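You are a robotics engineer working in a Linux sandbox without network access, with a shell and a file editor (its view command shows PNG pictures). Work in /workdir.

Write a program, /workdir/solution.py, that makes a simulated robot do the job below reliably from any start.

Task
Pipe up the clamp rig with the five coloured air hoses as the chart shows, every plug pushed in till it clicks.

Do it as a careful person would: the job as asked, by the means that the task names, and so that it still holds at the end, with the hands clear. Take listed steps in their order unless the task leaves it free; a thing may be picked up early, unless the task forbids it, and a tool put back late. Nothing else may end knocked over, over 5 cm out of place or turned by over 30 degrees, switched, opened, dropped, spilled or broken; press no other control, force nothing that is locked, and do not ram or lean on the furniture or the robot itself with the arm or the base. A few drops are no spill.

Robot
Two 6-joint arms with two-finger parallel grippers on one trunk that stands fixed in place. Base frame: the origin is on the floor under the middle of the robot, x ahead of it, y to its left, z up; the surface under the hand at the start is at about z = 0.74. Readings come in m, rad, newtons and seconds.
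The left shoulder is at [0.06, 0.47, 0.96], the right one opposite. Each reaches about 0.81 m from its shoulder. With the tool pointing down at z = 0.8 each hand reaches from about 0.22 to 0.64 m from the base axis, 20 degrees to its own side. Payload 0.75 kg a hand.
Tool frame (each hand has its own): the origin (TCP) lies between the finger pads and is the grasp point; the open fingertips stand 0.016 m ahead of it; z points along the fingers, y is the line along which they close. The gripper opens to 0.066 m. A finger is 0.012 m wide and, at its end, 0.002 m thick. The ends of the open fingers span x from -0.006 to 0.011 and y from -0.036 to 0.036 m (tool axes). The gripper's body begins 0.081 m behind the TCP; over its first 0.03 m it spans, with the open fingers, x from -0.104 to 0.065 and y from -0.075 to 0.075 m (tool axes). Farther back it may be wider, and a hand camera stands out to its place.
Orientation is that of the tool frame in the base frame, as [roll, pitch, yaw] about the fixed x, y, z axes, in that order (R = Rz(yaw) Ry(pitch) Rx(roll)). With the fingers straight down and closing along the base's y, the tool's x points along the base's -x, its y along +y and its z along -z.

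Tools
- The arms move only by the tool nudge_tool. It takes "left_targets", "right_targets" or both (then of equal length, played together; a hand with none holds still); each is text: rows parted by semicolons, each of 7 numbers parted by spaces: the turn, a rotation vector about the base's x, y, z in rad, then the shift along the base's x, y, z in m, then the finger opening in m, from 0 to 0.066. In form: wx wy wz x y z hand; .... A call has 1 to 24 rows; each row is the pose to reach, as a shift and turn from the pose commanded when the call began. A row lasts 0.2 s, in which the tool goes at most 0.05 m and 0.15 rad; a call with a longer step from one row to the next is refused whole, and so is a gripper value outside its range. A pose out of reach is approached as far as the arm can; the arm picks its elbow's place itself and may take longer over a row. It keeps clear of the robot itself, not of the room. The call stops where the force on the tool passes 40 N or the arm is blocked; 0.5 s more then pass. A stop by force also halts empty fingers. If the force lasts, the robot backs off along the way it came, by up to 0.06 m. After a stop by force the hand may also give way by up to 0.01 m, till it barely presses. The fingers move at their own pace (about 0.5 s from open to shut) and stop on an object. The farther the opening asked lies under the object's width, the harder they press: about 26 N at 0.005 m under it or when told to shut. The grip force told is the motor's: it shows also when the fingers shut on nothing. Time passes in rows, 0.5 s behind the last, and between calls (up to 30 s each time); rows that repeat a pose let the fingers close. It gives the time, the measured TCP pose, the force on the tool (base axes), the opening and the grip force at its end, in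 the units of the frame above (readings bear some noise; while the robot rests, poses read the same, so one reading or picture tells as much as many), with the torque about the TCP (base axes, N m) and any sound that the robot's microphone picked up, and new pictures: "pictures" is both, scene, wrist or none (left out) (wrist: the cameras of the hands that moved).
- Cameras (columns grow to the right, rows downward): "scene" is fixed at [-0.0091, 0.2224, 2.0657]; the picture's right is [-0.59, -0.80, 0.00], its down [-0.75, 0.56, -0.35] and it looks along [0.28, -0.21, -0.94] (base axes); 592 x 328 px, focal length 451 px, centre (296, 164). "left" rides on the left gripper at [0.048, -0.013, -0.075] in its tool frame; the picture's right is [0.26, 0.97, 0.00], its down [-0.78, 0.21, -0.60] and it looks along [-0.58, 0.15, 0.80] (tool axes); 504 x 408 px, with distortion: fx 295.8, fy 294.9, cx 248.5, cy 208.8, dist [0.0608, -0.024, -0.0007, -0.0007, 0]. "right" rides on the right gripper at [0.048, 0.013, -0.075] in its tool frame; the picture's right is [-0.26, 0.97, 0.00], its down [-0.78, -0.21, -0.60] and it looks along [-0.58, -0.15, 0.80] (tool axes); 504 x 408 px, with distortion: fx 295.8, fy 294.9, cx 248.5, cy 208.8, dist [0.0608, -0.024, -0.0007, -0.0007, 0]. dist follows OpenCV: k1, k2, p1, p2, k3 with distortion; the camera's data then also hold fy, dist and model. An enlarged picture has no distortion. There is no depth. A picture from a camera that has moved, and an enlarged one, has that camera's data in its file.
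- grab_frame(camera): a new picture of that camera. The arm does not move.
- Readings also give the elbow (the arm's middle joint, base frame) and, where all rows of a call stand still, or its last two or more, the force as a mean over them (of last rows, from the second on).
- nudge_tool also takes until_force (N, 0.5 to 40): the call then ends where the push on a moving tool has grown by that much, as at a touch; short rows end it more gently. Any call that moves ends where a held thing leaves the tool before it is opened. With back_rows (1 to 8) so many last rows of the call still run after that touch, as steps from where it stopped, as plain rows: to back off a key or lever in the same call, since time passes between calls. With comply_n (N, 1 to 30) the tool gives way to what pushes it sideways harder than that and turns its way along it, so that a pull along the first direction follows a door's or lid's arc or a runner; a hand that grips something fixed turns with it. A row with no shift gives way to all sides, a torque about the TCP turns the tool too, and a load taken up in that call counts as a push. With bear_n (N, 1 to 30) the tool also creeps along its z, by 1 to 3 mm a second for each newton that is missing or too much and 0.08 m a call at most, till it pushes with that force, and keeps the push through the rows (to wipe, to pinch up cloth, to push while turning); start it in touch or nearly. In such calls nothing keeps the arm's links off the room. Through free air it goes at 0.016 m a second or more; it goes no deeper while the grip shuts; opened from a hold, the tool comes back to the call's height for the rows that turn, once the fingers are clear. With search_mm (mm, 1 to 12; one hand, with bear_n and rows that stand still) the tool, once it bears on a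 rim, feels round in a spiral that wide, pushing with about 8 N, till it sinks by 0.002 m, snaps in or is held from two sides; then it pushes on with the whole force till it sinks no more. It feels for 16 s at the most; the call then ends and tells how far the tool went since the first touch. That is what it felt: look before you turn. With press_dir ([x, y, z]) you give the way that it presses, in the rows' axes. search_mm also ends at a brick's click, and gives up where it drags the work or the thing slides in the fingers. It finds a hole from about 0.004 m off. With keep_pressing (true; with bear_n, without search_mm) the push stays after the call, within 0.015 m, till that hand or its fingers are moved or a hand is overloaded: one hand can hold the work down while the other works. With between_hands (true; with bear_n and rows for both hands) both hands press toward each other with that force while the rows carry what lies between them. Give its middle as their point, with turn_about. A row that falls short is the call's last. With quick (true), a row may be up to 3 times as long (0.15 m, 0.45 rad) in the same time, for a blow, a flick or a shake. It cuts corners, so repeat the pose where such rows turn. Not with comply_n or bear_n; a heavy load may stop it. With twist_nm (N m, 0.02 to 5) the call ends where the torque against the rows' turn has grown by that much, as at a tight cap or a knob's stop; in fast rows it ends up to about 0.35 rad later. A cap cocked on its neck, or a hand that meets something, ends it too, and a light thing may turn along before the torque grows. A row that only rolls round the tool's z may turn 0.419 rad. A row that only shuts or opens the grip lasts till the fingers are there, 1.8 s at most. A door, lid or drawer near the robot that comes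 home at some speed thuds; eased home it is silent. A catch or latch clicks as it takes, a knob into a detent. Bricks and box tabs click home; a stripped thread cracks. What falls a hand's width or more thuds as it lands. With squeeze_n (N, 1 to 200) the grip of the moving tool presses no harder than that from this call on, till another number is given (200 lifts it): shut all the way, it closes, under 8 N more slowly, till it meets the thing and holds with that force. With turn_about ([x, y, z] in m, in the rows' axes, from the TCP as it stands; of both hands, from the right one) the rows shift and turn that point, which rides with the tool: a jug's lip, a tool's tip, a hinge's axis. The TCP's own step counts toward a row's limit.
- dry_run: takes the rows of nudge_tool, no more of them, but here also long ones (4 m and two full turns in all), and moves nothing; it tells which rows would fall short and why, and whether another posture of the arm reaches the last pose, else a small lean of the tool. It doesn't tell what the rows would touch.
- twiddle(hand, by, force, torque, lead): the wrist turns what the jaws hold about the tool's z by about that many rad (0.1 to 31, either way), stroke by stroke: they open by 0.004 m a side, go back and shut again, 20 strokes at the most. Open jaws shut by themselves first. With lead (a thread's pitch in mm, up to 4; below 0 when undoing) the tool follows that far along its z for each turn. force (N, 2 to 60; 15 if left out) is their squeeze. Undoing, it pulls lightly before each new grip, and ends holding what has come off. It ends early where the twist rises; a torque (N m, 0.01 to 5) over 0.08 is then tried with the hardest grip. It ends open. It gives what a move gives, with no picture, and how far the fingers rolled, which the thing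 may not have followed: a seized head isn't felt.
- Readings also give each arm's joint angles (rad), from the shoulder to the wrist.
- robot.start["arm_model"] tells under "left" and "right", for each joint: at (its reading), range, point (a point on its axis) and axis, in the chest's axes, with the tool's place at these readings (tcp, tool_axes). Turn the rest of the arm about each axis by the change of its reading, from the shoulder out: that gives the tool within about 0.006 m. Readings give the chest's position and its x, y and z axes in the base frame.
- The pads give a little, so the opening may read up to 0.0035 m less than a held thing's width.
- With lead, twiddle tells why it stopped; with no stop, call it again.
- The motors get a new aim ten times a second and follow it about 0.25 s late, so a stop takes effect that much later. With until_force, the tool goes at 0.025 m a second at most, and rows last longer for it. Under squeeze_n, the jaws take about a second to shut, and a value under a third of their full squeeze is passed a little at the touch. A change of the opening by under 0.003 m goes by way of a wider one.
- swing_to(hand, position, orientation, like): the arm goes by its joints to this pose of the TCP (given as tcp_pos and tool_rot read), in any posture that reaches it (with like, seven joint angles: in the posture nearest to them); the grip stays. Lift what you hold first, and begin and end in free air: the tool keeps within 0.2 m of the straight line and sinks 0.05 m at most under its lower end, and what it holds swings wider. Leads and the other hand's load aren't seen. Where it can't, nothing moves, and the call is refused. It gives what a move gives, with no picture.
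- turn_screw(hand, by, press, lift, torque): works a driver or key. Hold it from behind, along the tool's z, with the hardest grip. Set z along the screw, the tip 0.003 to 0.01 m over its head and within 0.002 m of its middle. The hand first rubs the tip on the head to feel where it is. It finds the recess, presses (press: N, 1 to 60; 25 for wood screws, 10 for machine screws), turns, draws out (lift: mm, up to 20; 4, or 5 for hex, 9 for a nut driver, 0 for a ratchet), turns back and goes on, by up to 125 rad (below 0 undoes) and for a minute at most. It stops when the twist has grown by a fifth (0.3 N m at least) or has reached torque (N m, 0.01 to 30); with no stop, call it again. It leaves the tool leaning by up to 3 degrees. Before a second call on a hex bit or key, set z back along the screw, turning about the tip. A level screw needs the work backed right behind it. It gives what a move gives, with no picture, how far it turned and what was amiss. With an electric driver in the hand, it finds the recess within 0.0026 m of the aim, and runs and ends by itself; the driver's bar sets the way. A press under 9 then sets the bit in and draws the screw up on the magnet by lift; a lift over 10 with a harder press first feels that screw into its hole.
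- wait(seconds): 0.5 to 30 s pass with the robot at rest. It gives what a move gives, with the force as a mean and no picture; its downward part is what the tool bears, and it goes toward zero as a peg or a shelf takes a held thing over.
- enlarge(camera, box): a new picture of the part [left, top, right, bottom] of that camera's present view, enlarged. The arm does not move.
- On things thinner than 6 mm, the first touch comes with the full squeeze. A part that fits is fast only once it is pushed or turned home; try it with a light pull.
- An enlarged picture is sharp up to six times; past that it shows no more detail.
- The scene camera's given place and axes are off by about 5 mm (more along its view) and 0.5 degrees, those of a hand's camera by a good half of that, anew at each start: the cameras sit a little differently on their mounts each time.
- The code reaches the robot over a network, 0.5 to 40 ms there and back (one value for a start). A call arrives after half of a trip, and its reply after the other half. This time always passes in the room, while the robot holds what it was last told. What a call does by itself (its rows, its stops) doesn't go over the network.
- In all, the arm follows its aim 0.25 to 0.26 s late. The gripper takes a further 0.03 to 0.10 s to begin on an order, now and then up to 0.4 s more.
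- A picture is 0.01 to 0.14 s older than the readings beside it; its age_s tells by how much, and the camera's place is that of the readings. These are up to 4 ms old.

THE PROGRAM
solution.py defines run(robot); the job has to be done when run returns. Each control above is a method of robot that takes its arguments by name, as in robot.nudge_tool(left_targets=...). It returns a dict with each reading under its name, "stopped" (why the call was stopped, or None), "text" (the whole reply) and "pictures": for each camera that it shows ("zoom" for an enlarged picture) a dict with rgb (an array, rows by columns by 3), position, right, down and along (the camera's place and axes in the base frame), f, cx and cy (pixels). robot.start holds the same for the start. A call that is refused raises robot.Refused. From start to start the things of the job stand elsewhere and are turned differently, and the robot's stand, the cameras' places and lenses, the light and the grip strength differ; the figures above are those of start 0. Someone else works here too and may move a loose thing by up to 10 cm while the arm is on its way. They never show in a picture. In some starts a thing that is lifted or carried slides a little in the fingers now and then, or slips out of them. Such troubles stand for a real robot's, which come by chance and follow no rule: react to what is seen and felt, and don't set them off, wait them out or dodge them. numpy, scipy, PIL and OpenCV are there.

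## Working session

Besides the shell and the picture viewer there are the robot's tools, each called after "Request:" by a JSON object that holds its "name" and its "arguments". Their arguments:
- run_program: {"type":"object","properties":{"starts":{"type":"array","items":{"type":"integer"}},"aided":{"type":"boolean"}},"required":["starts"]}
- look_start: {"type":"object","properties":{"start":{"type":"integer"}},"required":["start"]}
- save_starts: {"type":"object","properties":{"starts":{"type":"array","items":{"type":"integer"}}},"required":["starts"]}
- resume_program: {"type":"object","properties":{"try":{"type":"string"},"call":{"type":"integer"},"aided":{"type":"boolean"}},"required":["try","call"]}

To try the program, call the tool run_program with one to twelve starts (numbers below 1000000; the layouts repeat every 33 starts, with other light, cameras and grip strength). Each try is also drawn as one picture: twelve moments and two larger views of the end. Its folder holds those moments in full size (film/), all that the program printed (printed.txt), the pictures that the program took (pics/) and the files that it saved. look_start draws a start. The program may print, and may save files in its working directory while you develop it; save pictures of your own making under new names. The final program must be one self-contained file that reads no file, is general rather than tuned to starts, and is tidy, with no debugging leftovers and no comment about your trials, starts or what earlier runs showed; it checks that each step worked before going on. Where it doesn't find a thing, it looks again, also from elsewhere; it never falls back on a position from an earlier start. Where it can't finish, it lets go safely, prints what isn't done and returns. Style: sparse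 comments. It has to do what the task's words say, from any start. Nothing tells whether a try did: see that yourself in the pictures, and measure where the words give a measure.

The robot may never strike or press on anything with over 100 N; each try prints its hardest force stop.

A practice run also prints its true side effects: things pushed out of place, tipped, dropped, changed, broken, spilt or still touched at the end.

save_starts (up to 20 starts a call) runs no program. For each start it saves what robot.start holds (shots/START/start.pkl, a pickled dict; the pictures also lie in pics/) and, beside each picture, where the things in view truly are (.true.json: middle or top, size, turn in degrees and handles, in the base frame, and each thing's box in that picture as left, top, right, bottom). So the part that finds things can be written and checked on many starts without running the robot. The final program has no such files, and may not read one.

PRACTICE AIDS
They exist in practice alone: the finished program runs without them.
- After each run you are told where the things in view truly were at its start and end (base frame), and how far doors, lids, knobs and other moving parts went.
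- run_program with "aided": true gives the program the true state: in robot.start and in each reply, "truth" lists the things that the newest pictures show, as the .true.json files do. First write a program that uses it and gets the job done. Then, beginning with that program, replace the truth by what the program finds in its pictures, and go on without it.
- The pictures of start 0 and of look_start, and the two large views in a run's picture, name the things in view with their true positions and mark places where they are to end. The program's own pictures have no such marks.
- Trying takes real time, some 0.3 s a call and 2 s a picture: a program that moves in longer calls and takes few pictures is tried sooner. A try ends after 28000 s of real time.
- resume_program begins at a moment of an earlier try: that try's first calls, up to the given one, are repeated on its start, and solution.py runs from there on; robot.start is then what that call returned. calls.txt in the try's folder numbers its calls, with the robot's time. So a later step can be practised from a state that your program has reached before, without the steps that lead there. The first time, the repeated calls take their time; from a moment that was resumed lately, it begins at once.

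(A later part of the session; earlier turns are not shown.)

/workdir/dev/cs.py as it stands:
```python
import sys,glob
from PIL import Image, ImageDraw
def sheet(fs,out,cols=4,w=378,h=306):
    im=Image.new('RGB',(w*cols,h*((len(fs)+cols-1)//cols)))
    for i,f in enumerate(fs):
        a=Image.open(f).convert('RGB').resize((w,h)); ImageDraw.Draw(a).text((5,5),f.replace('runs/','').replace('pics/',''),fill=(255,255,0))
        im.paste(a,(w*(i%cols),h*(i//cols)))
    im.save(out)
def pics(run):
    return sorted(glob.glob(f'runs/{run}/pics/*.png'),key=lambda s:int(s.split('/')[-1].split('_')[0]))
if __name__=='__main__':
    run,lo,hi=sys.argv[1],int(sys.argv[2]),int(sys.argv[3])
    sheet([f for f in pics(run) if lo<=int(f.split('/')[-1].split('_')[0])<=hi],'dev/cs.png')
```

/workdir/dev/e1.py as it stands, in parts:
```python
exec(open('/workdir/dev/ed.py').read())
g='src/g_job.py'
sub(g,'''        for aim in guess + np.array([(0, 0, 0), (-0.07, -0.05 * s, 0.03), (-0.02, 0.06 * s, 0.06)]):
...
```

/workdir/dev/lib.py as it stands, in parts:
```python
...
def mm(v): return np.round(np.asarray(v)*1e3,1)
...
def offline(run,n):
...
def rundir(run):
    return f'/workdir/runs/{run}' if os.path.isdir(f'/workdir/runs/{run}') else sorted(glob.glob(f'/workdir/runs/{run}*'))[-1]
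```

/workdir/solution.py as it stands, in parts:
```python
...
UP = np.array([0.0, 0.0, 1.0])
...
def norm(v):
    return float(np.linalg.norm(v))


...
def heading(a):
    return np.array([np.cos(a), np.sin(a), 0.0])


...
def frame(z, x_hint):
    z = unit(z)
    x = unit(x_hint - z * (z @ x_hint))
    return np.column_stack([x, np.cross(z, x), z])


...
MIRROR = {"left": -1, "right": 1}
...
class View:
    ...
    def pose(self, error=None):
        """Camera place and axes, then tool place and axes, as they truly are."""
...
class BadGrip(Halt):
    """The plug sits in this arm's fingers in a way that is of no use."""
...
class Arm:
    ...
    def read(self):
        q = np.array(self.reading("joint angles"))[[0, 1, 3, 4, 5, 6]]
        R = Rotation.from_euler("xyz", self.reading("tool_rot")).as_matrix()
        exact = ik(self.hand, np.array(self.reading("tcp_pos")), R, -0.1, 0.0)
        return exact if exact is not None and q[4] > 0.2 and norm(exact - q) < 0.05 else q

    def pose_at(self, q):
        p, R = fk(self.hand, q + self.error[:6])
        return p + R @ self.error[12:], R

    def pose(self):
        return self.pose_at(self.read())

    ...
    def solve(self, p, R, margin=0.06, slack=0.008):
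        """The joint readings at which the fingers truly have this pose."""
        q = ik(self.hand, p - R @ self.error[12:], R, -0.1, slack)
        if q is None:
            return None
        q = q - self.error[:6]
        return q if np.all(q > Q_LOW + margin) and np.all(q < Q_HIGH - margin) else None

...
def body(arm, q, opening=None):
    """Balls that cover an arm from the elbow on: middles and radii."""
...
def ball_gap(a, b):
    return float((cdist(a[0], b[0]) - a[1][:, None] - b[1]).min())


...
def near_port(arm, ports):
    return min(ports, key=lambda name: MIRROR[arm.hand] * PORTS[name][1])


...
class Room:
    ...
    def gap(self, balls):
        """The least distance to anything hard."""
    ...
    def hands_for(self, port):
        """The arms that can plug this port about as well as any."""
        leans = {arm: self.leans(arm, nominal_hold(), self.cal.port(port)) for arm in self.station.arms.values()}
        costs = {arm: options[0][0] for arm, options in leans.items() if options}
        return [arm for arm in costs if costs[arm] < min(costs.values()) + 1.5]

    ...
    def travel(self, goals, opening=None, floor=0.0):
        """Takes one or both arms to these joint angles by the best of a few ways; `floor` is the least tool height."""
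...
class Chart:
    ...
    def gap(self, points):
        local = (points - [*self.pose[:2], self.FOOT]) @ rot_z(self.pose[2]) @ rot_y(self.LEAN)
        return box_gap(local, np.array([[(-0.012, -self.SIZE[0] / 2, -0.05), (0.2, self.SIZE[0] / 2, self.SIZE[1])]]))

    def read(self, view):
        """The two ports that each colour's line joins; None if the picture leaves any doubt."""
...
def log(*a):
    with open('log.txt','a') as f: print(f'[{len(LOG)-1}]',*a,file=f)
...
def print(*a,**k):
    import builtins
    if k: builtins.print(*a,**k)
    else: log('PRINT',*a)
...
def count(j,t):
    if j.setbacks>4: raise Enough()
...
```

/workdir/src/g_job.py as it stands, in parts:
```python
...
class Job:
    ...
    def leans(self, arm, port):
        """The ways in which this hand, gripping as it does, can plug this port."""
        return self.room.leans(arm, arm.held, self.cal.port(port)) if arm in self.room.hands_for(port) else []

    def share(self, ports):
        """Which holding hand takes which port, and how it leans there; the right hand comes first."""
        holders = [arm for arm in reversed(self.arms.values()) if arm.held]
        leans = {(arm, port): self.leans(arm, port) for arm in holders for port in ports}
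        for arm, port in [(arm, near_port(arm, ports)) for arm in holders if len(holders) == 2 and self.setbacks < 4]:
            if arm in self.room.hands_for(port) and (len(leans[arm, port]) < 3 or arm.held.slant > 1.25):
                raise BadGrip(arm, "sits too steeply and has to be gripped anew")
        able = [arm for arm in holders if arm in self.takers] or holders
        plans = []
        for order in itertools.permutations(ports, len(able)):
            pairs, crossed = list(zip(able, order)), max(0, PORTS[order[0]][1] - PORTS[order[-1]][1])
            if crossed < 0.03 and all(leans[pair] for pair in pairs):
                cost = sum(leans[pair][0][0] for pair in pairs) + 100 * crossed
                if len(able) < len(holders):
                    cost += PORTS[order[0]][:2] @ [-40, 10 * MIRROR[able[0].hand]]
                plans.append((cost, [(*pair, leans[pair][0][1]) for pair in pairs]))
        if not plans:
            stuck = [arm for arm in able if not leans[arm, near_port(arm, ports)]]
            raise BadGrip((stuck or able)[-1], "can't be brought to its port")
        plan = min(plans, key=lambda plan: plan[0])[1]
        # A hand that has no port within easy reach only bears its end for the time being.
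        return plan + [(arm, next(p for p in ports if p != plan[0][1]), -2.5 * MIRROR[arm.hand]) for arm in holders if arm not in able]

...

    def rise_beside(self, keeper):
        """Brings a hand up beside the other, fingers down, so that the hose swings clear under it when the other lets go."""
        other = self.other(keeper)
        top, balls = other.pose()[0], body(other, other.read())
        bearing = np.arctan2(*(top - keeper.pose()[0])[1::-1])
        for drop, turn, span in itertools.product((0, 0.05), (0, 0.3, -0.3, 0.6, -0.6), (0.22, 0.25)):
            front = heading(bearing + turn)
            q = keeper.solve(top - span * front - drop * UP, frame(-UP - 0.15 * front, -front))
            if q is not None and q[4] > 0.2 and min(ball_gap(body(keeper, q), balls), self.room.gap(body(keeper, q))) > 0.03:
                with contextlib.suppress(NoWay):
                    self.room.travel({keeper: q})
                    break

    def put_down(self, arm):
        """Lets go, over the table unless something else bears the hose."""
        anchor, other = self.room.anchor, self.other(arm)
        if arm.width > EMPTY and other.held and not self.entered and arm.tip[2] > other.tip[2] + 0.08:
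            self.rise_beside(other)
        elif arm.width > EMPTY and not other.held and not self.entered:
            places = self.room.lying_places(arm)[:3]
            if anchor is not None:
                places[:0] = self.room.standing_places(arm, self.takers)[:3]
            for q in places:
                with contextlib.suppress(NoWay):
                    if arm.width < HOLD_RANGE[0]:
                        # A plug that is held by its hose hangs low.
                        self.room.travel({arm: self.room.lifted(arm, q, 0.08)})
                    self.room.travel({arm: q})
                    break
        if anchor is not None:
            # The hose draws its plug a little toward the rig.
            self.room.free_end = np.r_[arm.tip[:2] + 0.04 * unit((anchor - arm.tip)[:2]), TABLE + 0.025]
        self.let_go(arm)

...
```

```bash
cd /workdir; for d in runs/058*; do echo "== $d"; grep -E " take |SLID |SLANT|PRINT|share|DONE|FAILED|ENOUGH|PUT|DRAW_OFF|stopped|thud|ROSE|Error" $d/log.txt | cut -c1-150 | head -22; done
```

```text
== runs/058_start122
[50]  take right side [-0.07 -0.05  1.  ] 80.0
[62]  SLID [ 360.9 -312.4  778.1] [8.3, 3.6, -5.1]
[72]  take left side [-0.78  0.45 -0.43] 50.0
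[83] PRINT red hose: the plug in the right hand sits too steeply and has to be gripped anew
[87]  ROSE [ 100.3   57.2 1141.1] [ 245.  -146.8 1137.2]
[92]  PUT right tcp [ 245.1 -146.3 1187.7] [([0.089, 0.071, 1.13], 59), ([0.006, -0.048, 0.901], 11)]
[100]  take right side [-0.17 -0.96 -0.23] 50.0
[110]  share [('right', 'P', np.float64(-117.1)), ('left', 'S', np.float64(163.3))]
[134]  share [('left', 'S', np.float64(163.3))]
[159] DONE red
== runs/058_start125
[50]  DRAW_OFF white [ 307.8 -191.2  748.6]
[54]  take right side [ 0.17 -0.    0.98] 50.0
[67]  SLID [269.2   5.2 780.5] [-3.4, -7.7, 3.4]
[88]  take right side [ 0.   -0.18  0.98] 63.0
[100]  SLID [ 295.6 -350.8  779.1] [8.2, 3.0, -6.1]
[110]  take left side [-0.27  0.84  0.48] 63.0
[126] PRINT red hose: the plug in the right hand sits too steeply and has to be gripped anew
[129]  ROSE [ 263.3  104.  1140.5] [ 249.7 -146.8 1138. ]
[134]  PUT right tcp [ 245.1 -144.9 1187.2] [([0.21, -0.009, 0.89], 9), ([0.266, 0.119, 1.132], 74)]
[142]  take right side [-0.5  -0.84  0.19] 50.0
[153] PRINT red hose: something is in the way to the red plug
[164]  take right side [-0.5  -0.84  0.19] 50.0
[175]  share [('right', 'P', np.float64(-158.5)), ('left', 'S', np.float64(155.5))]
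[203]  share [('left', 'S', np.float64(155.5))]
[228] DONE red
== runs/058_start356
[50]  DRAW_OFF white [ 309.  -190.5  749.2]
[54]  take right side [0.17 0.   0.98] 50.0
[67]  SLID [268.9   5.1 779.2] [-3.5, -7.0, 3.8]
[88]  take right side [-0.11 -0.03  0.99] 63.0
[99]  SLID [ 309.  -355.9  778.9] [7.6, 3.1, -5.6]
[109]  take left side [-0.17  0.9   0.41] 56.0
[111]   SLANT changed 56.0 58.9
[120] PRINT red hose: the plug in the right hand sits too steeply and has to be gripped anew
[123]  ROSE [ 199.1   98.5 1140.1] [ 246.7 -146.8 1138.8]
[128]  PUT right tcp [ 246.  -145.9 1188.7] [([0.208, 0.0, 0.897], 3), ([0.199, 0.116, 1.125], 67)]
[136]  take right side [-0.49 -0.84  0.25] 50.0
[146]  share [('right', 'P', np.float64(-158.6)), ('left', 'S', np.float64(115.5))]
[170]  share [('left', 'S', np.float64(115.5))]
[195] DONE red
== runs/058_start431
[50]  take right side [-0.1   0.14  0.98] 63.0
[62]  SLID [ 348.9 -376.2  779.7] [6.8, 4.3, -4.6]
[72]  take left side [-0.66  0.75 -0.  ] 50.0
[83] PRINT red hose: the plug in the right hand sits too steeply and has to be gripped anew
[86]  ROSE [ 195.    99.  1142.4] [ 242.3 -147.3 1137. ]
[91]  PUT right tcp [ 240.6 -146.1 1191.1] [([0.195, 0.003, 0.831], 11), ([0.192, 0.113, 1.131], 58)]
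[107]  take right side [ 0.33 -0.93 -0.16] 50.0
[118]  share [('right', 'P', np.float64(-108.9)), ('left', 'S', np.float64(115.5))]
[143]  share [('left', 'S', np.float64(115.5))]
[170] DONE red
== runs/058_start452
[50]  take right side [-0.08 -0.06  0.99] 80.0
[62]  SLID [ 361.  -315.6  777.9] [7.7, 4.1, -3.7]
[72]  take left side [-0.77  0.48 -0.43] 50.0
[83] PRINT red hose: the plug in the right hand sits too steeply and has to be gripped anew
[87]  ROSE [ 151.9   83.  1143.4] [ 246.1 -149.3 1140.7]
[92]  PUT right tcp [ 244.5 -149.2 1192.2] [([0.145, 0.095, 1.127], 37)]
[100]  take right side [-0.77 -0.62 -0.18] 50.0
[110]  share [('right', 'P', np.float64(-137.0)), ('left', 'S', np.float64(143.3))]
[135]  share [('left', 'S', np.float64(143.3))]
[161] DONE red
== runs/058_start455
[50]  DRAW_OFF white [ 308.9 -190.9  748.4]
[54]  take right side [0.17 0.02 0.98] 50.0
[66]  SLID [266.9   4.3 779.3] [-3.6, -6.7, 4.4]
[87]  take right side [-0.08 -0.    1.  ] 63.0
[98]  SLID [ 292.1 -297.3  778.8] [7.3, 4.4, -5.1]
[108]  take left side [-0.    0.99 -0.16] 50.0
[118] PRINT red hose: the plug in the right hand sits too steeply and has to be gripped anew
[121]  ROSE [ 245.2  105.1 1140.2] [ 247.2 -146.4 1138.5]
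[126]  PUT right tcp [ 243.8 -144.7 1189.1] [([0.248, 0.118, 1.129], 56), ([0.193, -0.008, 0.911], 16)]
[134]  take right side [-0.34 -0.93  0.15] 50.0
[145]  share [('right', 'P', np.float64(-153.6)), ('left', 'S', np.float64(165.5))]
[169]  share [('left', 'S', np.float64(165.5))]
[196] DONE red
== runs/058_start464
[50]  take right side [-0.09 -0.06  0.99] 80.0
[62]  SLID [ 328.9 -347.   778.8] [6.5, 3.3, -4.0]
[72]  take left side [-0.25  0.91 -0.33] 50.0
[82] PRINT red hose: the plug in the right hand sits too steeply and has to be gripped anew
[85]  ROSE [ 208.3   99.8 1143.9] [ 245.4 -148.3 1138.8]
[90]  PUT right tcp [ 246.1 -147.8 1188.3] [([0.207, 0.112, 1.132], 58), ([0.175, -0.023, 0.905], 19)]
[98]  take right side [-0.34 -0.86 -0.37] 50.0
[108]  share [('right', 'P', np.float64(-108.9)), ('left', 'S', np.float64(165.6))]
[130]  share [('left', 'S', np.float64(165.6))]
[158] PRINT red hose: the plug in the left hand didn't click into port S
[163]  PUT left tcp [452.8 112.3 879.4] [([0.517, 0.096, 0.815], 3), ([0.518, 0.011, 0.8], 1)]
[163]  take left side [-0.43  0.9   0.  ] 50.0
[180] DONE red
== runs/058_start472
[48]  take right side [-0.   -0.21  0.98] 56.0
[50]   SLANT changed 56.0 61.7
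[56]   SLANT changed 56.0 58.9
[66]  SLID [ 344.5 -338.2  779.5] [8.1, 3.7, -4.7]
[96]  take left side [-0.69  0.53  0.49] 56.0
[106] PRINT red hose: the plug in the left hand is not held
[111]  PUT left tcp [195.2 -95.7 984.3] [([0.292, -0.056, 1.119], 74), ([0.267, -0.083, 0.938], 85)]
[133]  take left side [-0.82  0.54 -0.17] 50.0
[136]   SLANT changed 50.0 44.3
[144] PRINT red hose: the plug in the right hand sits too steeply and has to be gripped anew
[146]  ROSE [280.6 -97.4 931.3] [ 397.9 -182.7 1140.7]
[151]  PUT right tcp [ 396.9 -181.4 1190.6] [([0.292, -0.171, 0.773], 96), ([0.272, -0.116, 0.929], 81)]
[192]  take right side [ 0.59 -0.79  0.17] 50.0
[202] PRINT red hose: the plug in the right hand is not held
[207]  PUT right tcp [324.5 -30.8 892.7] [([0.338, 0.056, 0.893], 93), ([0.292, 0.057, 1.122], 55)]
[228]  take right side [-0.52 -0.78  0.34] 50.0
[239]  share [('right', 'P', np.float64(-113.4)), ('left', 'S', np.float64(116.2))]
[267]  share [('left', 'S', np.float64(116.2))]
[294] DONE red
== runs/058_start485
[50]  take right side [-0.04 -0.03  1.  ] 80.0
[61]    reply nudge_tool stopped in row 4 (right hand): the held thing left the tool; the commanded pose is now the measured one ['stopped in row 4 (r
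[63] PRINT red hose: a move was stopped: stopped in row 4 (right hand): the held thing left the tool; the commanded pose is now the measured one
[63] == ('recover', 'a move was stopped: stopped in row 4 (right hand): the held thing left the tool; the commanded pose is now the measured one') t 9
[68]  PUT right tcp [ 364.4 -201.8  862.3] [([0.369, -0.236, 0.748], 90), ([0.332, -0.188, 0.748], 91)]
[94]  take right side [ 0.07 -0.17  0.98] 63.0
[106]  SLID [ 386.6 -352.6  779. ] [9.2, 4.6, -5.0]
[124]  take left side [-0.88  0.47 -0.08] 50.0
[135] PRINT red hose: the plug in the right hand sits too steeply and has to be gripped anew
[138]  ROSE [  23.7   29.9 1148.8] [ 265.2  -33.6 1143. ]
[142]  PUT right tcp [ 263.7  -34.  1142.9] [([0.106, 0.133, 0.944], 7), ([0.009, 0.037, 1.139], 59)]
[158]  take right side [ 0.34 -0.92 -0.18] 50.0
[169]  share [('right', 'P', np.float64(-152.1)), ('left', 'S', np.float64(118.3))]
[195]  share [('left', 'S', np.float64(118.3))]
[237] DONE red
== runs/058_start488
[50]  DRAW_OFF white [ 307.  -189.8  747.5]
[54]  take right side [ 0.17 -0.    0.98] 50.0
[73]  SLID [269.5   4.7 778.9] [-5.0, -6.7, 2.8]
[94]  take right side [-0.11 -0.2   0.97] 56.0
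[96]   SLANT changed 56.0 61.7
[106]  SLID [ 296.3 -352.7  780. ] [6.6, 3.1, -5.4]
[116]  take left side [-0.32  0.85  0.41] 63.0
[127] PRINT red hose: the plug in the right hand sits too steeply and has to be gripped anew
[130]  ROSE [ 239.3   99.6 1142.1] [ 245.4 -148.9 1140.6]
[135]  PUT right tcp [ 241.1 -148.3 1190.2] [([0.208, -0.02, 0.891], 11), ([0.241, 0.115, 1.133], 73)]
[143]  take right side [-0.34 -0.9   0.25] 50.0
[160]  share [('right', 'P', np.float64(-108.5)), ('left', 'S', np.float64(155.6))]
[212]  share [('left', 'S', np.float64(155.6))]
[232] DONE red
```

```bash
cd /workdir; python3 - <<'E'
def sub(f,a,b):
    s=open(f).read(); assert s.count(a)==1,(f,a,s.count(a)); open(f,'w').write(s.replace(a,b))
def between(f,a,b,new):
    s=open(f).read(); i=s.index(a); j=s.index(b,i); open(f,'w').write(s[:i]+new+s[j:])
G='src/g_job.py'
between(G,'    def rise_beside(','    def put_down(','''    def rise_beside(self, keeper):
        """Brings a hand up beside the other, fingers down, so that the hose swings clear under it when the other lets go."""
        other = self.other(keeper)
        top, balls = other.pose()[0], body(other, other.read())
        fronts = [heading(bearing * MIRROR[keeper.hand]) for bearing in np.radians(range(45, 166, 15))]
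        fronts.sort(key=lambda front: front @ (keeper.pose()[0] - top))
        for drop, front, span in itertools.product((0, 0.05), fronts, (0.22, 0.25)):
            place = top - span * front - drop * UP
            q = keeper.solve(place, frame(-UP - 0.15 * front, -front)) if place[0] > 0.16 else None
            if q is not None and q[4] > 0.2 and min(ball_gap(body(keeper, q), balls), self.room.gap(body(keeper, q))) > 0.03:
                with contextlib.suppress(NoWay):
                    self.room.travel({keeper: q})
                    break

''')
sub(G,'''        for arm, port in [(arm, near_port(arm, ports)) for arm in holders if len(holders) == 2 and self.setbacks < 4]:
            if arm in self.room.hands_for(port) and (len(leans[arm, port]) < 3 or arm.held.slant > 1.25):
                raise BadGrip(arm, "sits too steeply and has to be gripped anew")
''','''        for arm in holders:
            port = near_port(arm, ports)
            steep = len(leans[arm, port]) < 3 or arm.held.slant > 1.25
            if steep and len(holders) == 2 and self.setbacks < 4 and arm in self.room.hands_for(port):
                raise BadGrip(arm, "sits too steeply and has to be gripped anew")
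''')
E
cat > dev/t99.py <<'E'
exec(open('/workdir/dev/lib.py').read())
import re
for run in sys.argv[1:]:
    txt=open(rundir(run)+'/log.txt').read()
    n=int(re.search(r"\[(\d+)\] == \('recover', 'the plug in the right hand sits",txt)[1])
    job=offline(run,n); got=[]
    job.station.follow=lambda paths,*a: got.append([(len(p),mm(arm.pose_at(p[-1])[0])) for arm,p in paths.items()])
    t=time.time(); job.rise_beside(job.arms['left']); print(run,got,round(time.time()-t,1))
E
python3 dev/t99.py 058_start{122,125,356,431,452,455,464,472,485,488}
cat src/*.py > solution.py; python3 -c "import solution" && python3 -m pyflakes solution.py; awk 'length>140' solution.py | wc -l; md5sum solution.py
```

```text
058_start122 [[(23, array([ 180.4,   94.5, 1137.5]))]] 1.1
058_start125 [[(17, array([ 249.8,  102.9, 1138.4]))]] 0.0
058_start356 [[(13, array([ 246.7,  103. , 1138.9]))]] 0.0
058_start431 [[(20, array([ 177.6,   93.9, 1137.4]))]] 0.7
058_start452 [[(18, array([ 181.5,   92. , 1140.9]))]] 0.1
058_start455 [[(15, array([ 247.3,  103.3, 1138.8]))]] 0.1
058_start464 [[(19, array([ 245.5,  101.5, 1139.1]))]] 0.1
058_start472 [] 0.0
058_start485 [] 8.4
058_start488 [[(18, array([ 245.4,  100.8, 1140.5]))]] 0.0
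0
ddbf80afa7f79ee84ef877c40e777a3b  solution.py
python3.13: No module named pyflakes
```

```bash
cd /workdir; python3 - <<'E'
def between(f,a,b,new):
    s=open(f).read(); i=s.index(a); j=s.index(b,i); open(f,'w').write(s[:i]+new+s[j:])
G='src/g_job.py'
between(G,'    def rise_beside(','    def put_down(','''    def rise_beside(self, keeper):
        """Brings a hand up beside the other, fingers down, so that the hose swings clear under it when the other lets go."""
        other, options = self.other(keeper), []
        top, balls = other.pose()[0], body(other, other.read())
        for bearing, span, drop in itertools.product(np.radians(range(45, 166, 15)), (0.22, 0.25), (0, 0.05, 0.1)):
            front = heading(bearing * MIRROR[keeper.hand])
            place = top - span * front - drop * UP
            q = keeper.solve(place, frame(-UP - 0.15 * front, -front))
            if q is not None and q[4] > 0.2 and min(ball_gap(body(keeper, q), balls), self.room.gap(body(keeper, q))) > 0.03:
                options.append((norm(place - keeper.pose()[0]) + 4 * drop + 2 * max(0, 0.17 - place[0]), q))
        for _, q in sorted(options, key=lambda option: option[0]):
            with contextlib.suppress(NoWay):
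                self.room.travel({keeper: q})
                break

''')
E
python3 dev/t99.py 058_start{122,125,356,431,452,455,464,472,485,488}
cat src/*.py > solution.py; python3 -c "import solution"; awk 'length>140' solution.py | wc -l; md5sum solution.py; cp solution.py dev/solution_059.py; rm -rf src_059; cp -r src src_059; df -h /workdir | tail -1
```

```text
058_start122 [[(23, array([ 180.4,   94.5, 1137.5]))]] 1.3
058_start125 [[(17, array([ 249.8,  102.9, 1138.4]))]] 0.1
058_start356 [[(13, array([ 246.7,  103. , 1138.9]))]] 0.1
058_start431 [[(20, array([ 177.6,   93.9, 1137.4]))]] 0.9
058_start452 [[(18, array([ 181.5,   92. , 1140.9]))]] 0.1
058_start455 [[(15, array([ 247.3,  103.3, 1138.8]))]] 0.1
058_start464 [[(19, array([ 245.5,  101.5, 1139.1]))]] 0.1
058_start472 [[(34, array([ 333.2,   58.8, 1040.7]))]] 1.7
058_start485 [[(16, array([ 140.5,  183. , 1143.2]))]] 7.1
058_start488 [[(18, array([ 245.4,  100.8, 1140.5]))]] 0.1
0
c87743ce78133fa45799f40e7a60bbe3  solution.py
/dev/vda        252G  8.5G   73G  11% /
```

Request:
{"name": "run_program", "arguments": {"starts": [521,518,497,505,495,520,496,498,499,500,501]}}

```text
start 521: the program ran to its end; ended at 1164 s after 829 calls; force stops 0; side effects: none; picture: runs/059_start521/film.png
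truly, at the start (base frame, m): red air hose middle [0.392, -0.213, 0.752]; red hose plug middle [0.293, -0.24, 0.748], turned 174.0 degrees; red hose plug middle [0.279, -0.201, 0.747], turned -157.0 degrees; blue air hose middle [0.522, 0.282, 0.744]; blue hose plug middle [0.411, 0.265, 0.747], turned 177.0 degrees; blue hose plug middle [0.413, 0.307, 0.747], turned 179.0 degrees; yellow air hose middle [0.42, -0.453, 0.744]; yellow hose plug middle [0.309, -0.442, 0.747], turned 164.0 degrees; yellow hose plug middle [0.32, -0.402, 0.747], turned 165.0 degrees; green air hose middle [0.365, 0.146, 0.744]; green hose plug middle [0.272, 0.095, 0.748], turned 160.0 degrees; green hose plug middle [0.287, 0.134, 0.747], turned 154.0 degrees; white air hose middle [0.285, -0.162, 0.749]; white hose plug middle [0.267, -0.053, 0.747], turned 81.0 degrees; white hose plug middle [0.309, -0.054, 0.748], turned 86.0 degrees; hose chart middle [0.688, 0.041, 0.873], turned -79.0 degrees
truly, at the end (base frame, m): red air hose middle [0.509, 0.03, 0.909]; red hose plug middle [0.518, 0.011, 0.801], turned 16.0 degrees; red hose plug middle [0.518, 0.095, 0.81], turned -51.0 degrees; blue air hose middle [0.473, -0.015, 0.904]; blue hose plug middle [0.518, -0.037, 0.8], turned 89.0 degrees; blue hose plug middle [0.41, -0.017, 0.8], turned -75.0 degrees; yellow air hose middle [0.445, -0.034, 0.89]; yellow hose plug middle [0.41, 0.037, 0.8], turned 124.0 degrees; yellow hose plug middle [0.518, -0.085, 0.8], turned 77.0 degrees; green air hose middle [0.451, -0.075, 0.883]; green hose plug middle [0.518, -0.132, 0.8], turned 61.0 degrees; green hose plug middle [0.41, -0.108, 0.8], turned -10.0 degrees; white air hose middle [0.462, -0.17, 0.908]; white hose plug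 middle [0.518, -0.181, 0.8], turned 69.0 degrees; white hose plug middle [0.41, -0.162, 0.8], turned 78.0 degrees
red hose: the plug in the right hand sits too steeply and has to be gripped anew
blue hose: a move was stopped: stopped in row 9 (left hand): the held thing left the tool; the commanded pose is now the measured one
All five hoses have clicked in at both ends.

start 518: the program ran to its end; ended at 788 s after 528 calls; force stops 0; side effects: none; picture: runs/059_start518/film.png
truly, at the start (base frame, m): red air hose middle [0.43, -0.159, 0.785]; red hose plug middle [0.37, -0.237, 0.748], turned 38.0 degrees; red hose plug middle [0.345, -0.203, 0.748], turned -140.0 degrees; blue air hose middle [0.516, 0.388, 0.744]; blue hose plug middle [0.444, 0.303, 0.747], turned -142.0 degrees; blue hose plug middle [0.418, 0.336, 0.747], turned -141.0 degrees; yellow air hose middle [0.518, -0.344, 0.744]; yellow hose plug middle [0.439, -0.424, 0.747], turned -145.0 degrees; yellow hose plug middle [0.415, -0.389, 0.747], turned -144.0 degrees; green air hose middle [0.495, 0.265, 0.744]; green hose plug middle [0.411, 0.191, 0.747], turned -151.0 degrees; green hose plug middle [0.39, 0.228, 0.747], turned -149.0 degrees; white air hose middle [0.367, -0.011, 0.744]; white hose plug middle [0.32, 0.091, 0.747], turned 103.0 degrees; white hose plug middle [0.361, 0.101, 0.747], turned 105.0 degrees
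truly, at the end (base frame, m): red air hose middle [0.612, 0.062, 0.894]; red hose plug middle [0.567, 0.095, 0.811], turned 154.0 degrees; red hose plug middle [0.568, 0.011, 0.8], turned -32.0 degrees; blue air hose middle [0.522, -0.017, 0.906]; blue hose plug middle [0.568, -0.037, 0.8], turned 95.0 degrees; blue hose plug middle [0.46, -0.017, 0.8], turned -20.0 degrees; yellow air hose middle [0.503, -0.027, 0.896]; yellow hose plug middle [0.46, 0.037, 0.8], turned 107.0 degrees; yellow hose plug middle [0.568, -0.085, 0.8], turned 71.0 degrees; green air hose middle [0.519, -0.112, 0.908]; green hose plug middle [0.568, -0.133, 0.801], turned 86.0 degrees; green hose plug middle [0.46, -0.108, 0.8], turned -17.0 degrees; white air hose middle [0.515, -0.169, 0.909]; white hose plug middle [0.567, -0.181, 0.8], turned 54.0 degrees; white hose plug middle [0.461, -0.162, 0.8], turned 71.0 degrees
red hose: the plug in the right hand sits too steeply and has to be gripped anew
All five hoses have clicked in at both ends.

start 497: the program ran to its end; ended at 936 s after 625 calls; force stops 0; side effects: none; picture: runs/059_start497/film.png
truly, at the start (base frame, m): red air hose middle [0.404, -0.197, 0.784]; red hose plug middle [0.341, -0.266, 0.748], turned 147.0 degrees; red hose plug middle [0.317, -0.232, 0.748], turned 147.0 degrees; blue air hose middle [0.421, 0.245, 0.744]; blue hose plug middle [0.32, 0.292, 0.747], turned 144.0 degrees; blue hose plug middle [0.344, 0.326, 0.747], turned 144.0 degrees; yellow air hose middle [0.526, -0.375, 0.744]; yellow hose plug middle [0.439, -0.446, 0.747], turned -152.0 degrees; yellow hose plug middle [0.419, -0.409, 0.747], turned -151.0 degrees; green air hose middle [0.417, 0.131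, 0.753]; green hose plug middle [0.308, 0.113, 0.748], turned -13.0 degrees; green hose plug middle [0.315, 0.155, 0.747], turned 172.0 degrees; white air hose middle [0.267, -0.142, 0.744]; white hose plug middle [0.263, -0.03, 0.747], turned 81.0 degrees; white hose plug middle [0.304, -0.037, 0.747], turned 81.0 degrees; hose chart middle [0.687, -0.023, 0.873], turned -87.0 degrees
truly, at the end (base frame, m): red air hose middle [0.48, 0.049, 0.867]; red hose plug middle [0.518, 0.011, 0.8], turned -154.0 degrees; red hose plug middle [0.518, 0.096, 0.81], turned -158.0 degrees; blue air hose middle [0.46, -0.022, 0.907]; blue hose plug middle [0.41, -0.017, 0.801], turned -78.0 degrees; blue hose plug middle [0.517, -0.037, 0.8], turned -54.0 degrees; yellow air hose middle [0.469, -0.019, 0.895]; yellow hose plug middle [0.41, 0.037, 0.8], turned 75.0 degrees; yellow hose plug middle [0.517, -0.084, 0.8], turned 63.0 degrees; green air hose middle [0.473, -0.11, 0.904]; green hose plug middle [0.517, -0.133, 0.8], turned 150.0 degrees; green hose plug middle [0.41, -0.107, 0.8], turned -32.0 degrees; white air hose middle [0.462, -0.175, 0.899]; white hose plug middle [0.41, -0.162, 0.8], turned 91.0 degrees; white hose plug middle [0.517, -0.181, 0.801], turned 55.0 degrees
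red hose: the plug in the right hand sits too steeply and has to be gripped anew
white hose: something is in the way to the white plug
All five hoses have clicked in at both ends.

start 505: the program ran to its end; ended at 1941 s after 1105 calls; force stops 0; side effects: none; picture: runs/059_start505/film.png
truly, at the start (base frame, m): red air hose middle [0.354, -0.262, 0.745]; red hose plug middle [0.323, -0.231, 0.748], turned 33.0 degrees; red hose plug middle [0.301, -0.198, 0.748], turned -143.0 degrees; blue air hose middle [0.404, 0.253, 0.751]; blue hose plug middle [0.331, 0.335, 0.748], turned -58.0 degrees; blue hose plug middle [0.347, 0.347, 0.747], turned 134.0 degrees; yellow air hose middle [0.534, -0.408, 0.744]; yellow hose plug middle [0.433, -0.458, 0.747], turned -165.0 degrees; yellow hose plug middle [0.422, -0.417, 0.747], turned -164.0 degrees; green air hose middle [0.376, 0.249, 0.746]; green hose plug middle [0.301, 0.168, 0.748], turned 131.0 degrees; green hose plug middle [0.283, 0.189, 0.748], turned 145.0 degrees; white air hose middle [0.281, -0.169, 0.744]; white hose plug middle [0.269, -0.085, 0.747], turned 79.0 degrees; white hose plug middle [0.31, -0.094, 0.747], turned 83.0 degrees; hose chart middle [0.751, -0.164, 0.873], turned -87.0 degrees
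truly, at the end (base frame, m): red air hose middle [0.558, 0.012, 0.837]; red hose plug middle [0.518, 0.011, 0.8], turned 56.0 degrees; red hose plug middle [0.518, 0.095, 0.81], turned -77.0 degrees; blue air hose middle [0.46, -0.019, 0.907]; blue hose plug middle [0.41, -0.017, 0.8], turned -92.0 degrees; blue hose plug middle [0.518, -0.037, 0.8], turned -63.0 degrees; yellow air hose middle [0.47, -0.018, 0.895]; yellow hose plug middle [0.41, 0.037, 0.8], turned 79.0 degrees; yellow hose plug middle [0.517, -0.085, 0.8], turned 64.0 degrees; green air hose middle [0.469, -0.112, 0.907]; green hose plug middle [0.518, -0.133, 0.8], turned 96.0 degrees; green hose plug middle [0.41, -0.107, 0.8], turned -29.0 degrees; white air hose middle [0.453, -0.155, 0.882]; white hose plug middle [0.517, -0.181, 0.8], turned 68.0 degrees; white hose plug middle [0.41, -0.162, 0.8], turned 52.0 degrees
red hose: the red plug is no longer where it was
red hose: the plug in the right hand sits too steeply and has to be gripped anew
red hose: the plug in the right hand is not held
red hose: the plug in the right hand is not held
red hose: the plug in the left hand has no free way to its port
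white hose: the plug in the left hand is not held
white hose: the plug in the left hand is not held
white hose: the plug in the left hand is not held
white hose: the plug in the left hand is not held
white hose: a move was stopped: stopped in row 1 (left hand): the held thing left the tool; the commanded pose is now the measured one
white hose: the plug in the left hand is not held
white hose: the white hose wasn't caught
white hose: the plug in the right hand hangs by its hose and has to be set down
white hose: the plug in the right hand has to be laid down better
white hose: the plug in the right hand hangs by its hose and has to be set down
All five hoses have clicked in at both ends.

start 495: the program ran to its end; ended at 747 s after 517 calls; force stops 0; side effects: none; picture: runs/059_start495/film.png
truly, at the start (base frame, m): red air hose middle [0.536, -0.268, 0.744]; red hose plug middle [0.44, -0.326, 0.748], turned -154.0 degrees; red hose plug middle [0.425, -0.287, 0.747], turned -158.0 degrees; blue air hose middle [0.496, 0.279, 0.744]; blue hose plug middle [0.389, 0.312, 0.747], turned 151.0 degrees; blue hose plug middle [0.409, 0.349, 0.747], turned 153.0 degrees; yellow air hose middle [0.399, -0.344, 0.744]; yellow hose plug middle [0.295, -0.336, 0.747], turned -180.0 degrees; yellow hose plug middle [0.296, -0.294, 0.748], turned 178.0 degrees; green air hose middle [0.418, 0.157, 0.744]; green hose plug middle [0.305, 0.174, 0.747], turned 146.0 degrees; green hose plug middle [0.329, 0.209, 0.747], turned 144.0 degrees; white air hose middle [0.271, -0.177, 0.744]; white hose plug middle [0.25, -0.067, 0.747], turned 89.0 degrees; white hose plug middle [0.292, -0.067, 0.747], turned 91.0 degrees
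truly, at the end (base frame, m): red air hose middle [0.53, 0.045, 0.913]; red hose plug middle [0.518, 0.011, 0.8], turned 23.0 degrees; red hose plug middle [0.519, 0.095, 0.81], turned -17.0 degrees; blue air hose middle [0.474, -0.013, 0.903]; blue hose plug middle [0.518, -0.037, 0.8], turned 85.0 degrees; blue hose plug middle [0.41, -0.017, 0.8], turned -79.0 degrees; yellow air hose middle [0.473, -0.026, 0.901]; yellow hose plug middle [0.518, -0.084, 0.8], turned 57.0 degrees; yellow hose plug middle [0.41, 0.037, 0.8], turned -98.0 degrees; green air hose middle [0.483, -0.113, 0.905]; green hose plug middle [0.411, -0.108, 0.8], turned -12.0 degrees; green hose plug middle [0.518, -0.133, 0.8], turned -94.0 degrees; white air hose middle [0.465, -0.174, 0.899]; white hose plug middle [0.41, -0.163, 0.8], turned 77.0 degrees; white hose plug middle [0.518, -0.181, 0.8], turned 52.0 degrees
green hose: something is in the way to the green plug
All five hoses have clicked in at both ends.

start 520: the program ran to its end; ended at 813 s after 545 calls; force stops 0; side effects: none; picture: runs/059_start520/film.png
truly, at the start (base frame, m): red air hose middle [0.445, -0.348, 0.744]; red hose plug middle [0.334, -0.333, 0.747], turned 161.0 degrees; red hose plug middle [0.348, -0.293, 0.747], turned 162.0 degrees; blue air hose middle [0.412, 0.293, 0.75]; blue hose plug middle [0.3, 0.293, 0.748], turned 42.0 degrees; blue hose plug middle [0.307, 0.329, 0.748], turned 100.0 degrees; yellow air hose middle [0.341, -0.388, 0.744]; yellow hose plug middle [0.229, -0.399, 0.747], turned 175.0 degrees; yellow hose plug middle [0.233, -0.357, 0.747], turned 175.0 degrees; green air hose middle [0.37, 0.277, 0.745]; green hose plug middle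 [0.284, 0.203, 0.748], turned 127.0 degrees; green hose plug middle [0.264, 0.246, 0.748], turned 129.0 degrees; white hose plug middle [0.226, -0.018, 0.747], turned 86.0 degrees; white hose plug middle [0.268, -0.02, 0.747], turned 87.0 degrees; hose chart middle [0.661, -0.07, 0.873], turned -89.0 degrees
truly, at the end (base frame, m): red air hose middle [0.474, 0.046, 0.914]; red hose plug middle [0.468, 0.011, 0.8], turned 26.0 degrees; red hose plug middle [0.468, 0.095, 0.81], turned -95.0 degrees; blue air hose middle [0.414, -0.032, 0.908]; blue hose plug middle [0.36, -0.017, 0.801], turned -74.0 degrees; blue hose plug middle [0.467, -0.037, 0.8], turned -54.0 degrees; yellow air hose middle [0.433, -0.015, 0.897]; yellow hose plug middle [0.468, -0.085, 0.8], turned 50.0 degrees; yellow hose plug middle [0.36, 0.037, 0.801], turned -109.0 degrees; green air hose middle [0.42, -0.111, 0.907]; green hose plug middle [0.468, -0.133, 0.8], turned 99.0 degrees; green hose plug middle [0.36, -0.108, 0.801], turned -18.0 degrees; white air hose middle [0.411, -0.149, 0.903]; white hose plug middle [0.468, -0.181, 0.8], turned -153.0 degrees; white hose plug middle [0.36, -0.162, 0.8], turned 66.0 degrees
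white hose: the plug in the right hand sits too steeply and has to be gripped anew
All five hoses have clicked in at both ends.

start 496: the program ran to its end; ended at 677 s after 470 calls; force stops 0; side effects: none; picture: runs/059_start496/film.png
truly, at the start (base frame, m): red air hose middle [0.467, -0.302, 0.744]; red hose plug middle [0.36, -0.271, 0.747], turned 153.0 degrees; red hose plug middle [0.379, -0.234, 0.747], turned 154.0 degrees; blue air hose middle [0.442, 0.375, 0.744]; blue hose plug middle [0.339, 0.33, 0.747], turned -168.0 degrees; blue hose plug middle [0.33, 0.371, 0.747], turned -167.0 degrees; yellow air hose middle [0.431, -0.372, 0.744]; yellow hose plug middle [0.321, -0.39, 0.747], turned 178.0 degrees; yellow hose plug middle [0.322, -0.348, 0.747], turned 179.0 degrees; green air hose middle [0.39, 0.275, 0.744]; green hose plug middle [0.279, 0.26, 0.747], turned 176.0 degrees; green hose plug middle [0.281, 0.302, 0.747], turned 177.0 degrees; white air hose middle [0.261, -0.09, 0.744]; white hose plug middle [0.301, 0.015, 0.747], turned 80.0 degrees; hose chart middle [0.772, 0.004, 0.873], turned -77.0 degrees
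truly, at the end (base frame, m): red air hose middle [0.526, 0.099, 0.914]; red hose plug middle [0.518, 0.061, 0.8], turned 61.0 degrees; red hose plug middle [0.518, 0.145, 0.81], turned -81.0 degrees; blue air hose middle [0.475, 0.041, 0.901]; blue hose plug middle [0.518, 0.013, 0.8], turned 90.0 degrees; blue hose plug middle [0.41, 0.033, 0.8], turned -73.0 degrees; yellow air hose middle [0.474, 0.03, 0.902]; yellow hose plug middle [0.518, -0.035, 0.8], turned 67.0 degrees; yellow hose plug middle [0.41, 0.087, 0.801], turned -101.0 degrees; green air hose middle [0.469, -0.06, 0.907]; green hose plug middle [0.518, -0.083, 0.8], turned 89.0 degrees; white air hose middle [0.463, -0.111, 0.9]; white hose plug middle [0.41, -0.112, 0.8], turned 133.0 degrees; white hose plug middle [0.518, -0.131, 0.8], turned 78.0 degrees
All five hoses have clicked in at both ends.

start 498: the program ran to its end; ended at 1107 s after 700 calls; force stops 0; side effects: none; picture: runs/059_start498/film.png
truly, at the start (base frame, m): red air hose middle [0.467, -0.274, 0.744]; red hose plug middle [0.356, -0.286, 0.747], turned 175.0 degrees; red hose plug middle [0.36, -0.244, 0.747], turned 176.0 degrees; blue air hose middle [0.393, 0.318, 0.744]; blue hose plug middle [0.287, 0.358, 0.747], turned 148.0 degrees; blue hose plug middle [0.311, 0.391, 0.747], turned 155.0 degrees; yellow air hose middle [0.365, -0.373, 0.744]; yellow hose plug middle [0.258, -0.34, 0.747], turned 152.0 degrees; yellow hose plug middle [0.277, -0.303, 0.747], turned 153.0 degrees; green air hose middle [0.408, 0.237, 0.746]; green hose plug middle [0.3, 0.232, 0.75], turned 26.0 degrees; green hose plug middle [0.305, 0.267, 0.748], turned 141.0 degrees; white air hose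 middle [0.229, -0.071, 0.744]; white hose plug middle [0.229, 0.041, 0.747], turned 78.0 degrees; white hose plug middle [0.27, 0.033, 0.747], turned 79.0 degrees; hose chart middle [0.677, 0.112, 0.873], turned -81.0 degrees
truly, at the end (base frame, m): red air hose middle [0.46, 0.104, 0.909]; red hose plug middle [0.468, 0.145, 0.81], turned 91.0 degrees; red hose plug middle [0.468, 0.061, 0.8], turned 31.0 degrees; blue air hose middle [0.415, 0.023, 0.908]; blue hose plug middle [0.36, 0.033, 0.8], turned -79.0 degrees; blue hose plug middle [0.468, 0.014, 0.8], turned -49.0 degrees; yellow air hose middle [0.431, 0.034, 0.898]; yellow hose plug middle [0.468, -0.035, 0.8], turned 73.0 degrees; yellow hose plug middle [0.36, 0.087, 0.801], turned -114.0 degrees; green air hose middle [0.417, -0.082, 0.904]; green hose plug middle [0.468, -0.083, 0.8], turned 123.0 degrees; green hose plug middle [0.361, -0.058, 0.8], turned 169.0 degrees; white air hose middle [0.419, -0.099, 0.902]; white hose plug middle [0.468, -0.13, 0.8], turned -171.0 degrees; white hose plug middle [0.359, -0.111, 0.801], turned -98.0 degrees
green hose: the plug in the left hand hangs its hose so that the far plug can't be gripped
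white hose: a move was stopped: stopped in row 8 (left hand): the held thing left the tool; the commanded pose is now the measured one
white hose: the plug in the right hand sits too steeply and has to be gripped anew
white hose: the plug in the left hand didn't click into port D
All five hoses have clicked in at both ends.

start 499: the program ran to its end; ended at 708 s after 477 calls; force stops 0; side effects: none; picture: runs/059_start499/film.png
truly, at the start (base frame, m): red air hose middle [0.374, -0.295, 0.744]; red hose plug middle [0.268, -0.258, 0.747], turned 150.0 degrees; red hose plug middle [0.288, -0.224, 0.748], turned 91.0 degrees; blue air hose middle [0.381, 0.27, 0.744]; blue hose plug middle [0.27, 0.295, 0.747], turned 150.0 degrees; blue hose plug middle [0.291, 0.332, 0.747], turned 149.0 degrees; yellow air hose middle [0.444, -0.44, 0.744]; yellow hose plug middle [0.332, -0.428, 0.747], turned 163.0 degrees; yellow hose plug middle [0.344, -0.388, 0.747], turned 164.0 degrees; green air hose middle [0.557, 0.206, 0.744]; green hose plug middle [0.447, 0.184, 0.747], turned -180.0 degrees; green hose plug middle [0.447, 0.226, 0.747], turned 170.0 degrees; white air hose middle [0.287, -0.173, 0.744]; white hose plug middle [0.281, -0.078, 0.747], turned 73.0 degrees; white hose plug middle [0.321, -0.09, 0.747], turned 68.0 degrees
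truly, at the end (base frame, m): red air hose middle [0.525, 0.045, 0.913]; red hose plug middle [0.518, 0.011, 0.8], turned 17.0 degrees; red hose plug middle [0.518, 0.095, 0.81], turned -86.0 degrees; blue air hose middle [0.471, -0.003, 0.899]; blue hose plug middle [0.518, -0.037, 0.801], turned 97.0 degrees; blue hose plug middle [0.41, -0.016, 0.8], turned -84.0 degrees; yellow air hose middle [0.472, -0.023, 0.902]; yellow hose plug middle [0.518, -0.085, 0.8], turned 64.0 degrees; yellow hose plug middle [0.41, 0.037, 0.801], turned -106.0 degrees; green air hose middle [0.47, -0.11, 0.907]; green hose plug middle [0.518, -0.133, 0.8], turned 80.0 degrees; green hose plug middle [0.41, -0.107, 0.8], turned -9.0 degrees; white air hose middle [0.444, -0.18, 0.88]; white hose plug middle [0.411, -0.162, 0.8], turned -139.0 degrees; white hose plug middle [0.518, -0.181, 0.8], turned 66.0 degrees
All five hoses have clicked in at both ends.

start 500: the program ran to its end; ended at 827 s after 544 calls; force stops 0; side effects: none; picture: runs/059_start500/film.png
truly, at the start (base frame, m): red air hose middle [0.522, -0.276, 0.749]; red hose plug middle [0.449, -0.334, 0.747], turned -141.0 degrees; red hose plug middle [0.426, -0.299, 0.748], turned -140.0 degrees; blue air hose middle [0.49, 0.353, 0.744]; blue hose plug middle [0.381, 0.33, 0.747], turned -180.0 degrees; blue hose plug middle [0.38, 0.372, 0.747], turned -178.0 degrees; yellow air hose middle [0.54, -0.475, 0.744]; yellow hose plug middle [0.429, -0.487, 0.747], turned 175.0 degrees; yellow hose plug middle [0.432, -0.445, 0.747], turned 176.0 degrees; green air hose middle [0.377, 0.146, 0.744]; green hose plug middle [0.272, 0.103, 0.747], turned 174.0 degrees; green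 hose plug middle [0.277, 0.144, 0.747], turned 172.0 degrees; white air hose middle [0.302, -0.108, 0.744]; white hose plug middle [0.284, 0.003, 0.747], turned 87.0 degrees; white hose plug middle [0.326, 0.002, 0.747], turned 89.0 degrees; hose chart middle [0.71, -0.144, 0.873], turned -108.0 degrees
truly, at the end (base frame, m): red air hose middle [0.539, 0.065, 0.898]; red hose plug middle [0.518, 0.095, 0.81], turned 134.0 degrees; red hose plug middle [0.518, 0.011, 0.8], turned -141.0 degrees; blue air hose middle [0.474, -0.013, 0.903]; blue hose plug middle [0.518, -0.037, 0.8], turned 92.0 degrees; blue hose plug middle [0.41, -0.017, 0.8], turned -79.0 degrees; yellow air hose middle [0.458, -0.023, 0.896]; yellow hose plug middle [0.41, 0.037, 0.8], turned 106.0 degrees; yellow hose plug middle [0.517, -0.085, 0.8], turned 64.0 degrees; green air hose middle [0.459, -0.09, 0.896]; green hose plug middle [0.518, -0.133, 0.8], turned 73.0 degrees; green hose plug middle [0.41, -0.107, 0.8], turned -18.0 degrees; white air hose middle [0.466, -0.165, 0.908]; white hose plug middle [0.518, -0.181, 0.8], turned 69.0 degrees; white hose plug middle [0.41, -0.162, 0.8], turned 80.0 degrees
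red hose: the plug in the right hand sits too steeply and has to be gripped anew
green hose: something is in the way to the green plug
All five hoses have clicked in at both ends.

start 501: the program ran to its end; ended at 775 s after 510 calls; force stops 0; side effects: none; picture: runs/059_start501/film.png
truly, at the start (base frame, m): red air hose middle [0.368, -0.261, 0.744]; red hose plug middle [0.272, -0.258, 0.747], turned -176.0 degrees; red hose plug middle [0.269, -0.216, 0.747], turned 178.0 degrees; blue air hose middle [0.402, 0.381, 0.744]; blue hose plug middle [0.32, 0.304, 0.747], turned -148.0 degrees; blue hose plug middle [0.298, 0.34, 0.747], turned -147.0 degrees; yellow air hose middle [0.444, -0.455, 0.744]; yellow hose plug middle [0.333, -0.436, 0.747], turned 160.0 degrees; yellow hose plug middle [0.348, -0.397, 0.747], turned 161.0 degrees; green air hose middle [0.423, 0.192, 0.744]; green hose plug middle [0.313, 0.173, 0.747], turned 178.0 degrees; green hose plug middle [0.314, 0.215, 0.747], turned 179.0 degrees; white air hose middle [0.276, -0.127, 0.744]; white hose plug middle [0.228, -0.032, 0.747], turned 118.0 degrees; white hose plug middle [0.265, -0.013, 0.747], turned 117.0 degrees; hose chart middle [0.701, -0.089, 0.873], turned -103.0 degrees
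truly, at the end (base frame, m): red air hose middle [0.477, 0.031, 0.902]; red hose plug middle [0.468, 0.011, 0.8], turned 64.0 degrees; red hose plug middle [0.468, 0.095, 0.811], turned -29.0 degrees; blue air hose middle [0.424, -0.012, 0.903]; blue hose plug middle [0.468, -0.037, 0.8], turned 94.0 degrees; blue hose plug middle [0.36, -0.016, 0.801], turned -82.0 degrees; yellow air hose middle [0.41, -0.024, 0.898]; yellow hose plug middle [0.36, 0.037, 0.8], turned 101.0 degrees; yellow hose plug middle [0.468, -0.085, 0.8], turned 81.0 degrees; green air hose middle [0.42, -0.11, 0.907]; green hose plug middle [0.468, -0.133, 0.8], turned 97.0 degrees; green hose plug middle [0.36, -0.107, 0.801], turned -14.0 degrees; white air hose middle [0.425, -0.173, 0.907]; white hose plug middle [0.468, -0.181, 0.8], turned 63.0 degrees; white hose plug middle [0.36, -0.162, 0.8], turned 98.0 degrees
All five hoses have clicked in at both ends.
```

```bash
cd /workdir; for d in runs/059*; do echo "== $d"; cut -c1-130 $d/printed.txt | head -20; done
```

```text
== runs/059_start495
green hose: something is in the way to the green plug
All five hoses have clicked in at both ends.
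== runs/059_start496
All five hoses have clicked in at both ends.
== runs/059_start497
red hose: the plug in the right hand sits too steeply and has to be gripped anew
white hose: something is in the way to the white plug
All five hoses have clicked in at both ends.
== runs/059_start498
green hose: the plug in the left hand hangs its hose so that the far plug can't be gripped
white hose: a move was stopped: stopped in row 8 (left hand): the held thing left the tool; the commanded pose is now the measured
white hose: the plug in the right hand sits too steeply and has to be gripped anew
white hose: the plug in the left hand didn't click into port D
All five hoses have clicked in at both ends.
== runs/059_start499
All five hoses have clicked in at both ends.
== runs/059_start500
red hose: the plug in the right hand sits too steeply and has to be gripped anew
green hose: something is in the way to the green plug
All five hoses have clicked in at both ends.
== runs/059_start501
All five hoses have clicked in at both ends.
== runs/059_start505
red hose: the red plug is no longer where it was
red hose: the plug in the right hand sits too steeply and has to be gripped anew
red hose: the plug in the right hand is not held
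red hose: the plug in the right hand is not held
red hose: the plug in the left hand has no free way to its port
white hose: the plug in the left hand is not held
white hose: the plug in the left hand is not held
white hose: the plug in the left hand is not held
white hose: the plug in the left hand is not held
white hose: a move was stopped: stopped in row 1 (left hand): the held thing left the tool; the commanded pose is now the measured
white hose: the plug in the left hand is not held
white hose: the white hose wasn't caught
white hose: the plug in the right hand hangs by its hose and has to be set down
white hose: the plug in the right hand has to be laid down better
white hose: the plug in the right hand hangs by its hose and has to be set down
All five hoses have clicked in at both ends.
== runs/059_start518
red hose: the plug in the right hand sits too steeply and has to be gripped anew
All five hoses have clicked in at both ends.
== runs/059_start520
white hose: the plug in the right hand sits too steeply and has to be gripped anew
All five hoses have clicked in at both ends.
== runs/059_start521
red hose: the plug in the right hand sits too steeply and has to be gripped anew
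blue hose: a move was stopped: stopped in row 9 (left hand): the held thing left the tool; the commanded pose is now the measured 
All five hoses have clicked in at both ends.
```

```bash
cd /workdir; cat dev/closeC.py; head -3 runs/059_start505/calls.txt | cut -c1-200; grep -n "0 0 0 0 0 0 0.0000" runs/059_start505/calls.txt | cut -c1-90; ls runs/059_start505/pics | wc -l; ls runs/059_start505/pics | sort -n | tail -3
```

```text
import sys, numpy as np, cv2
sys.path.insert(0,'dev')
from cs import pics
from PIL import Image, ImageDraw
un=['048_start448','048_start450','048_start451','048_start455','048_start458','048_start461','046_start436','046_start433','047_start437','047_start439','047_start441','047_start444']
li=['048_start449','048_start452','048_start457','048_start459','048_start460','047_start434']
im=Image.new('RGB',(6*300,3*300))
for i,r in enumerate(un+li):
    f=[f for f in pics(r) if f.endswith('right.png')][-1]
    a=np.array(Image.open(f).convert('RGB')).astype(int)
    g=((a[...,1]-a[...,0]>35)&(a[...,1]-a[...,2]>18)).astype(np.uint8)
    g[:, :280]=0; g[:,340:]=0; g[150:]=0
    g=cv2.erode(g,np.ones((3,3),np.uint8))
    ys,xs=np.nonzero(g); y=ys.min(); x=int(xs[ys<y+8].mean())
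    c=Image.open(f).convert('RGB').crop((x-25,y-22,x+25,y+28)).resize((300,300),Image.BICUBIC)
    ImageDraw.Draw(c).text((4,4),r+(' listed' if r in li else ''),fill=(255,255,0))
    im.paste(c,(300*(i%6),300*(i//6)))
im.save('dev/closeC.png')
1 0.8 s nudge_tool
2 3.5 s nudge_tool
3 4.3 s swing_to
578
1169_right.png
1171_right.json
1171_right.png
```

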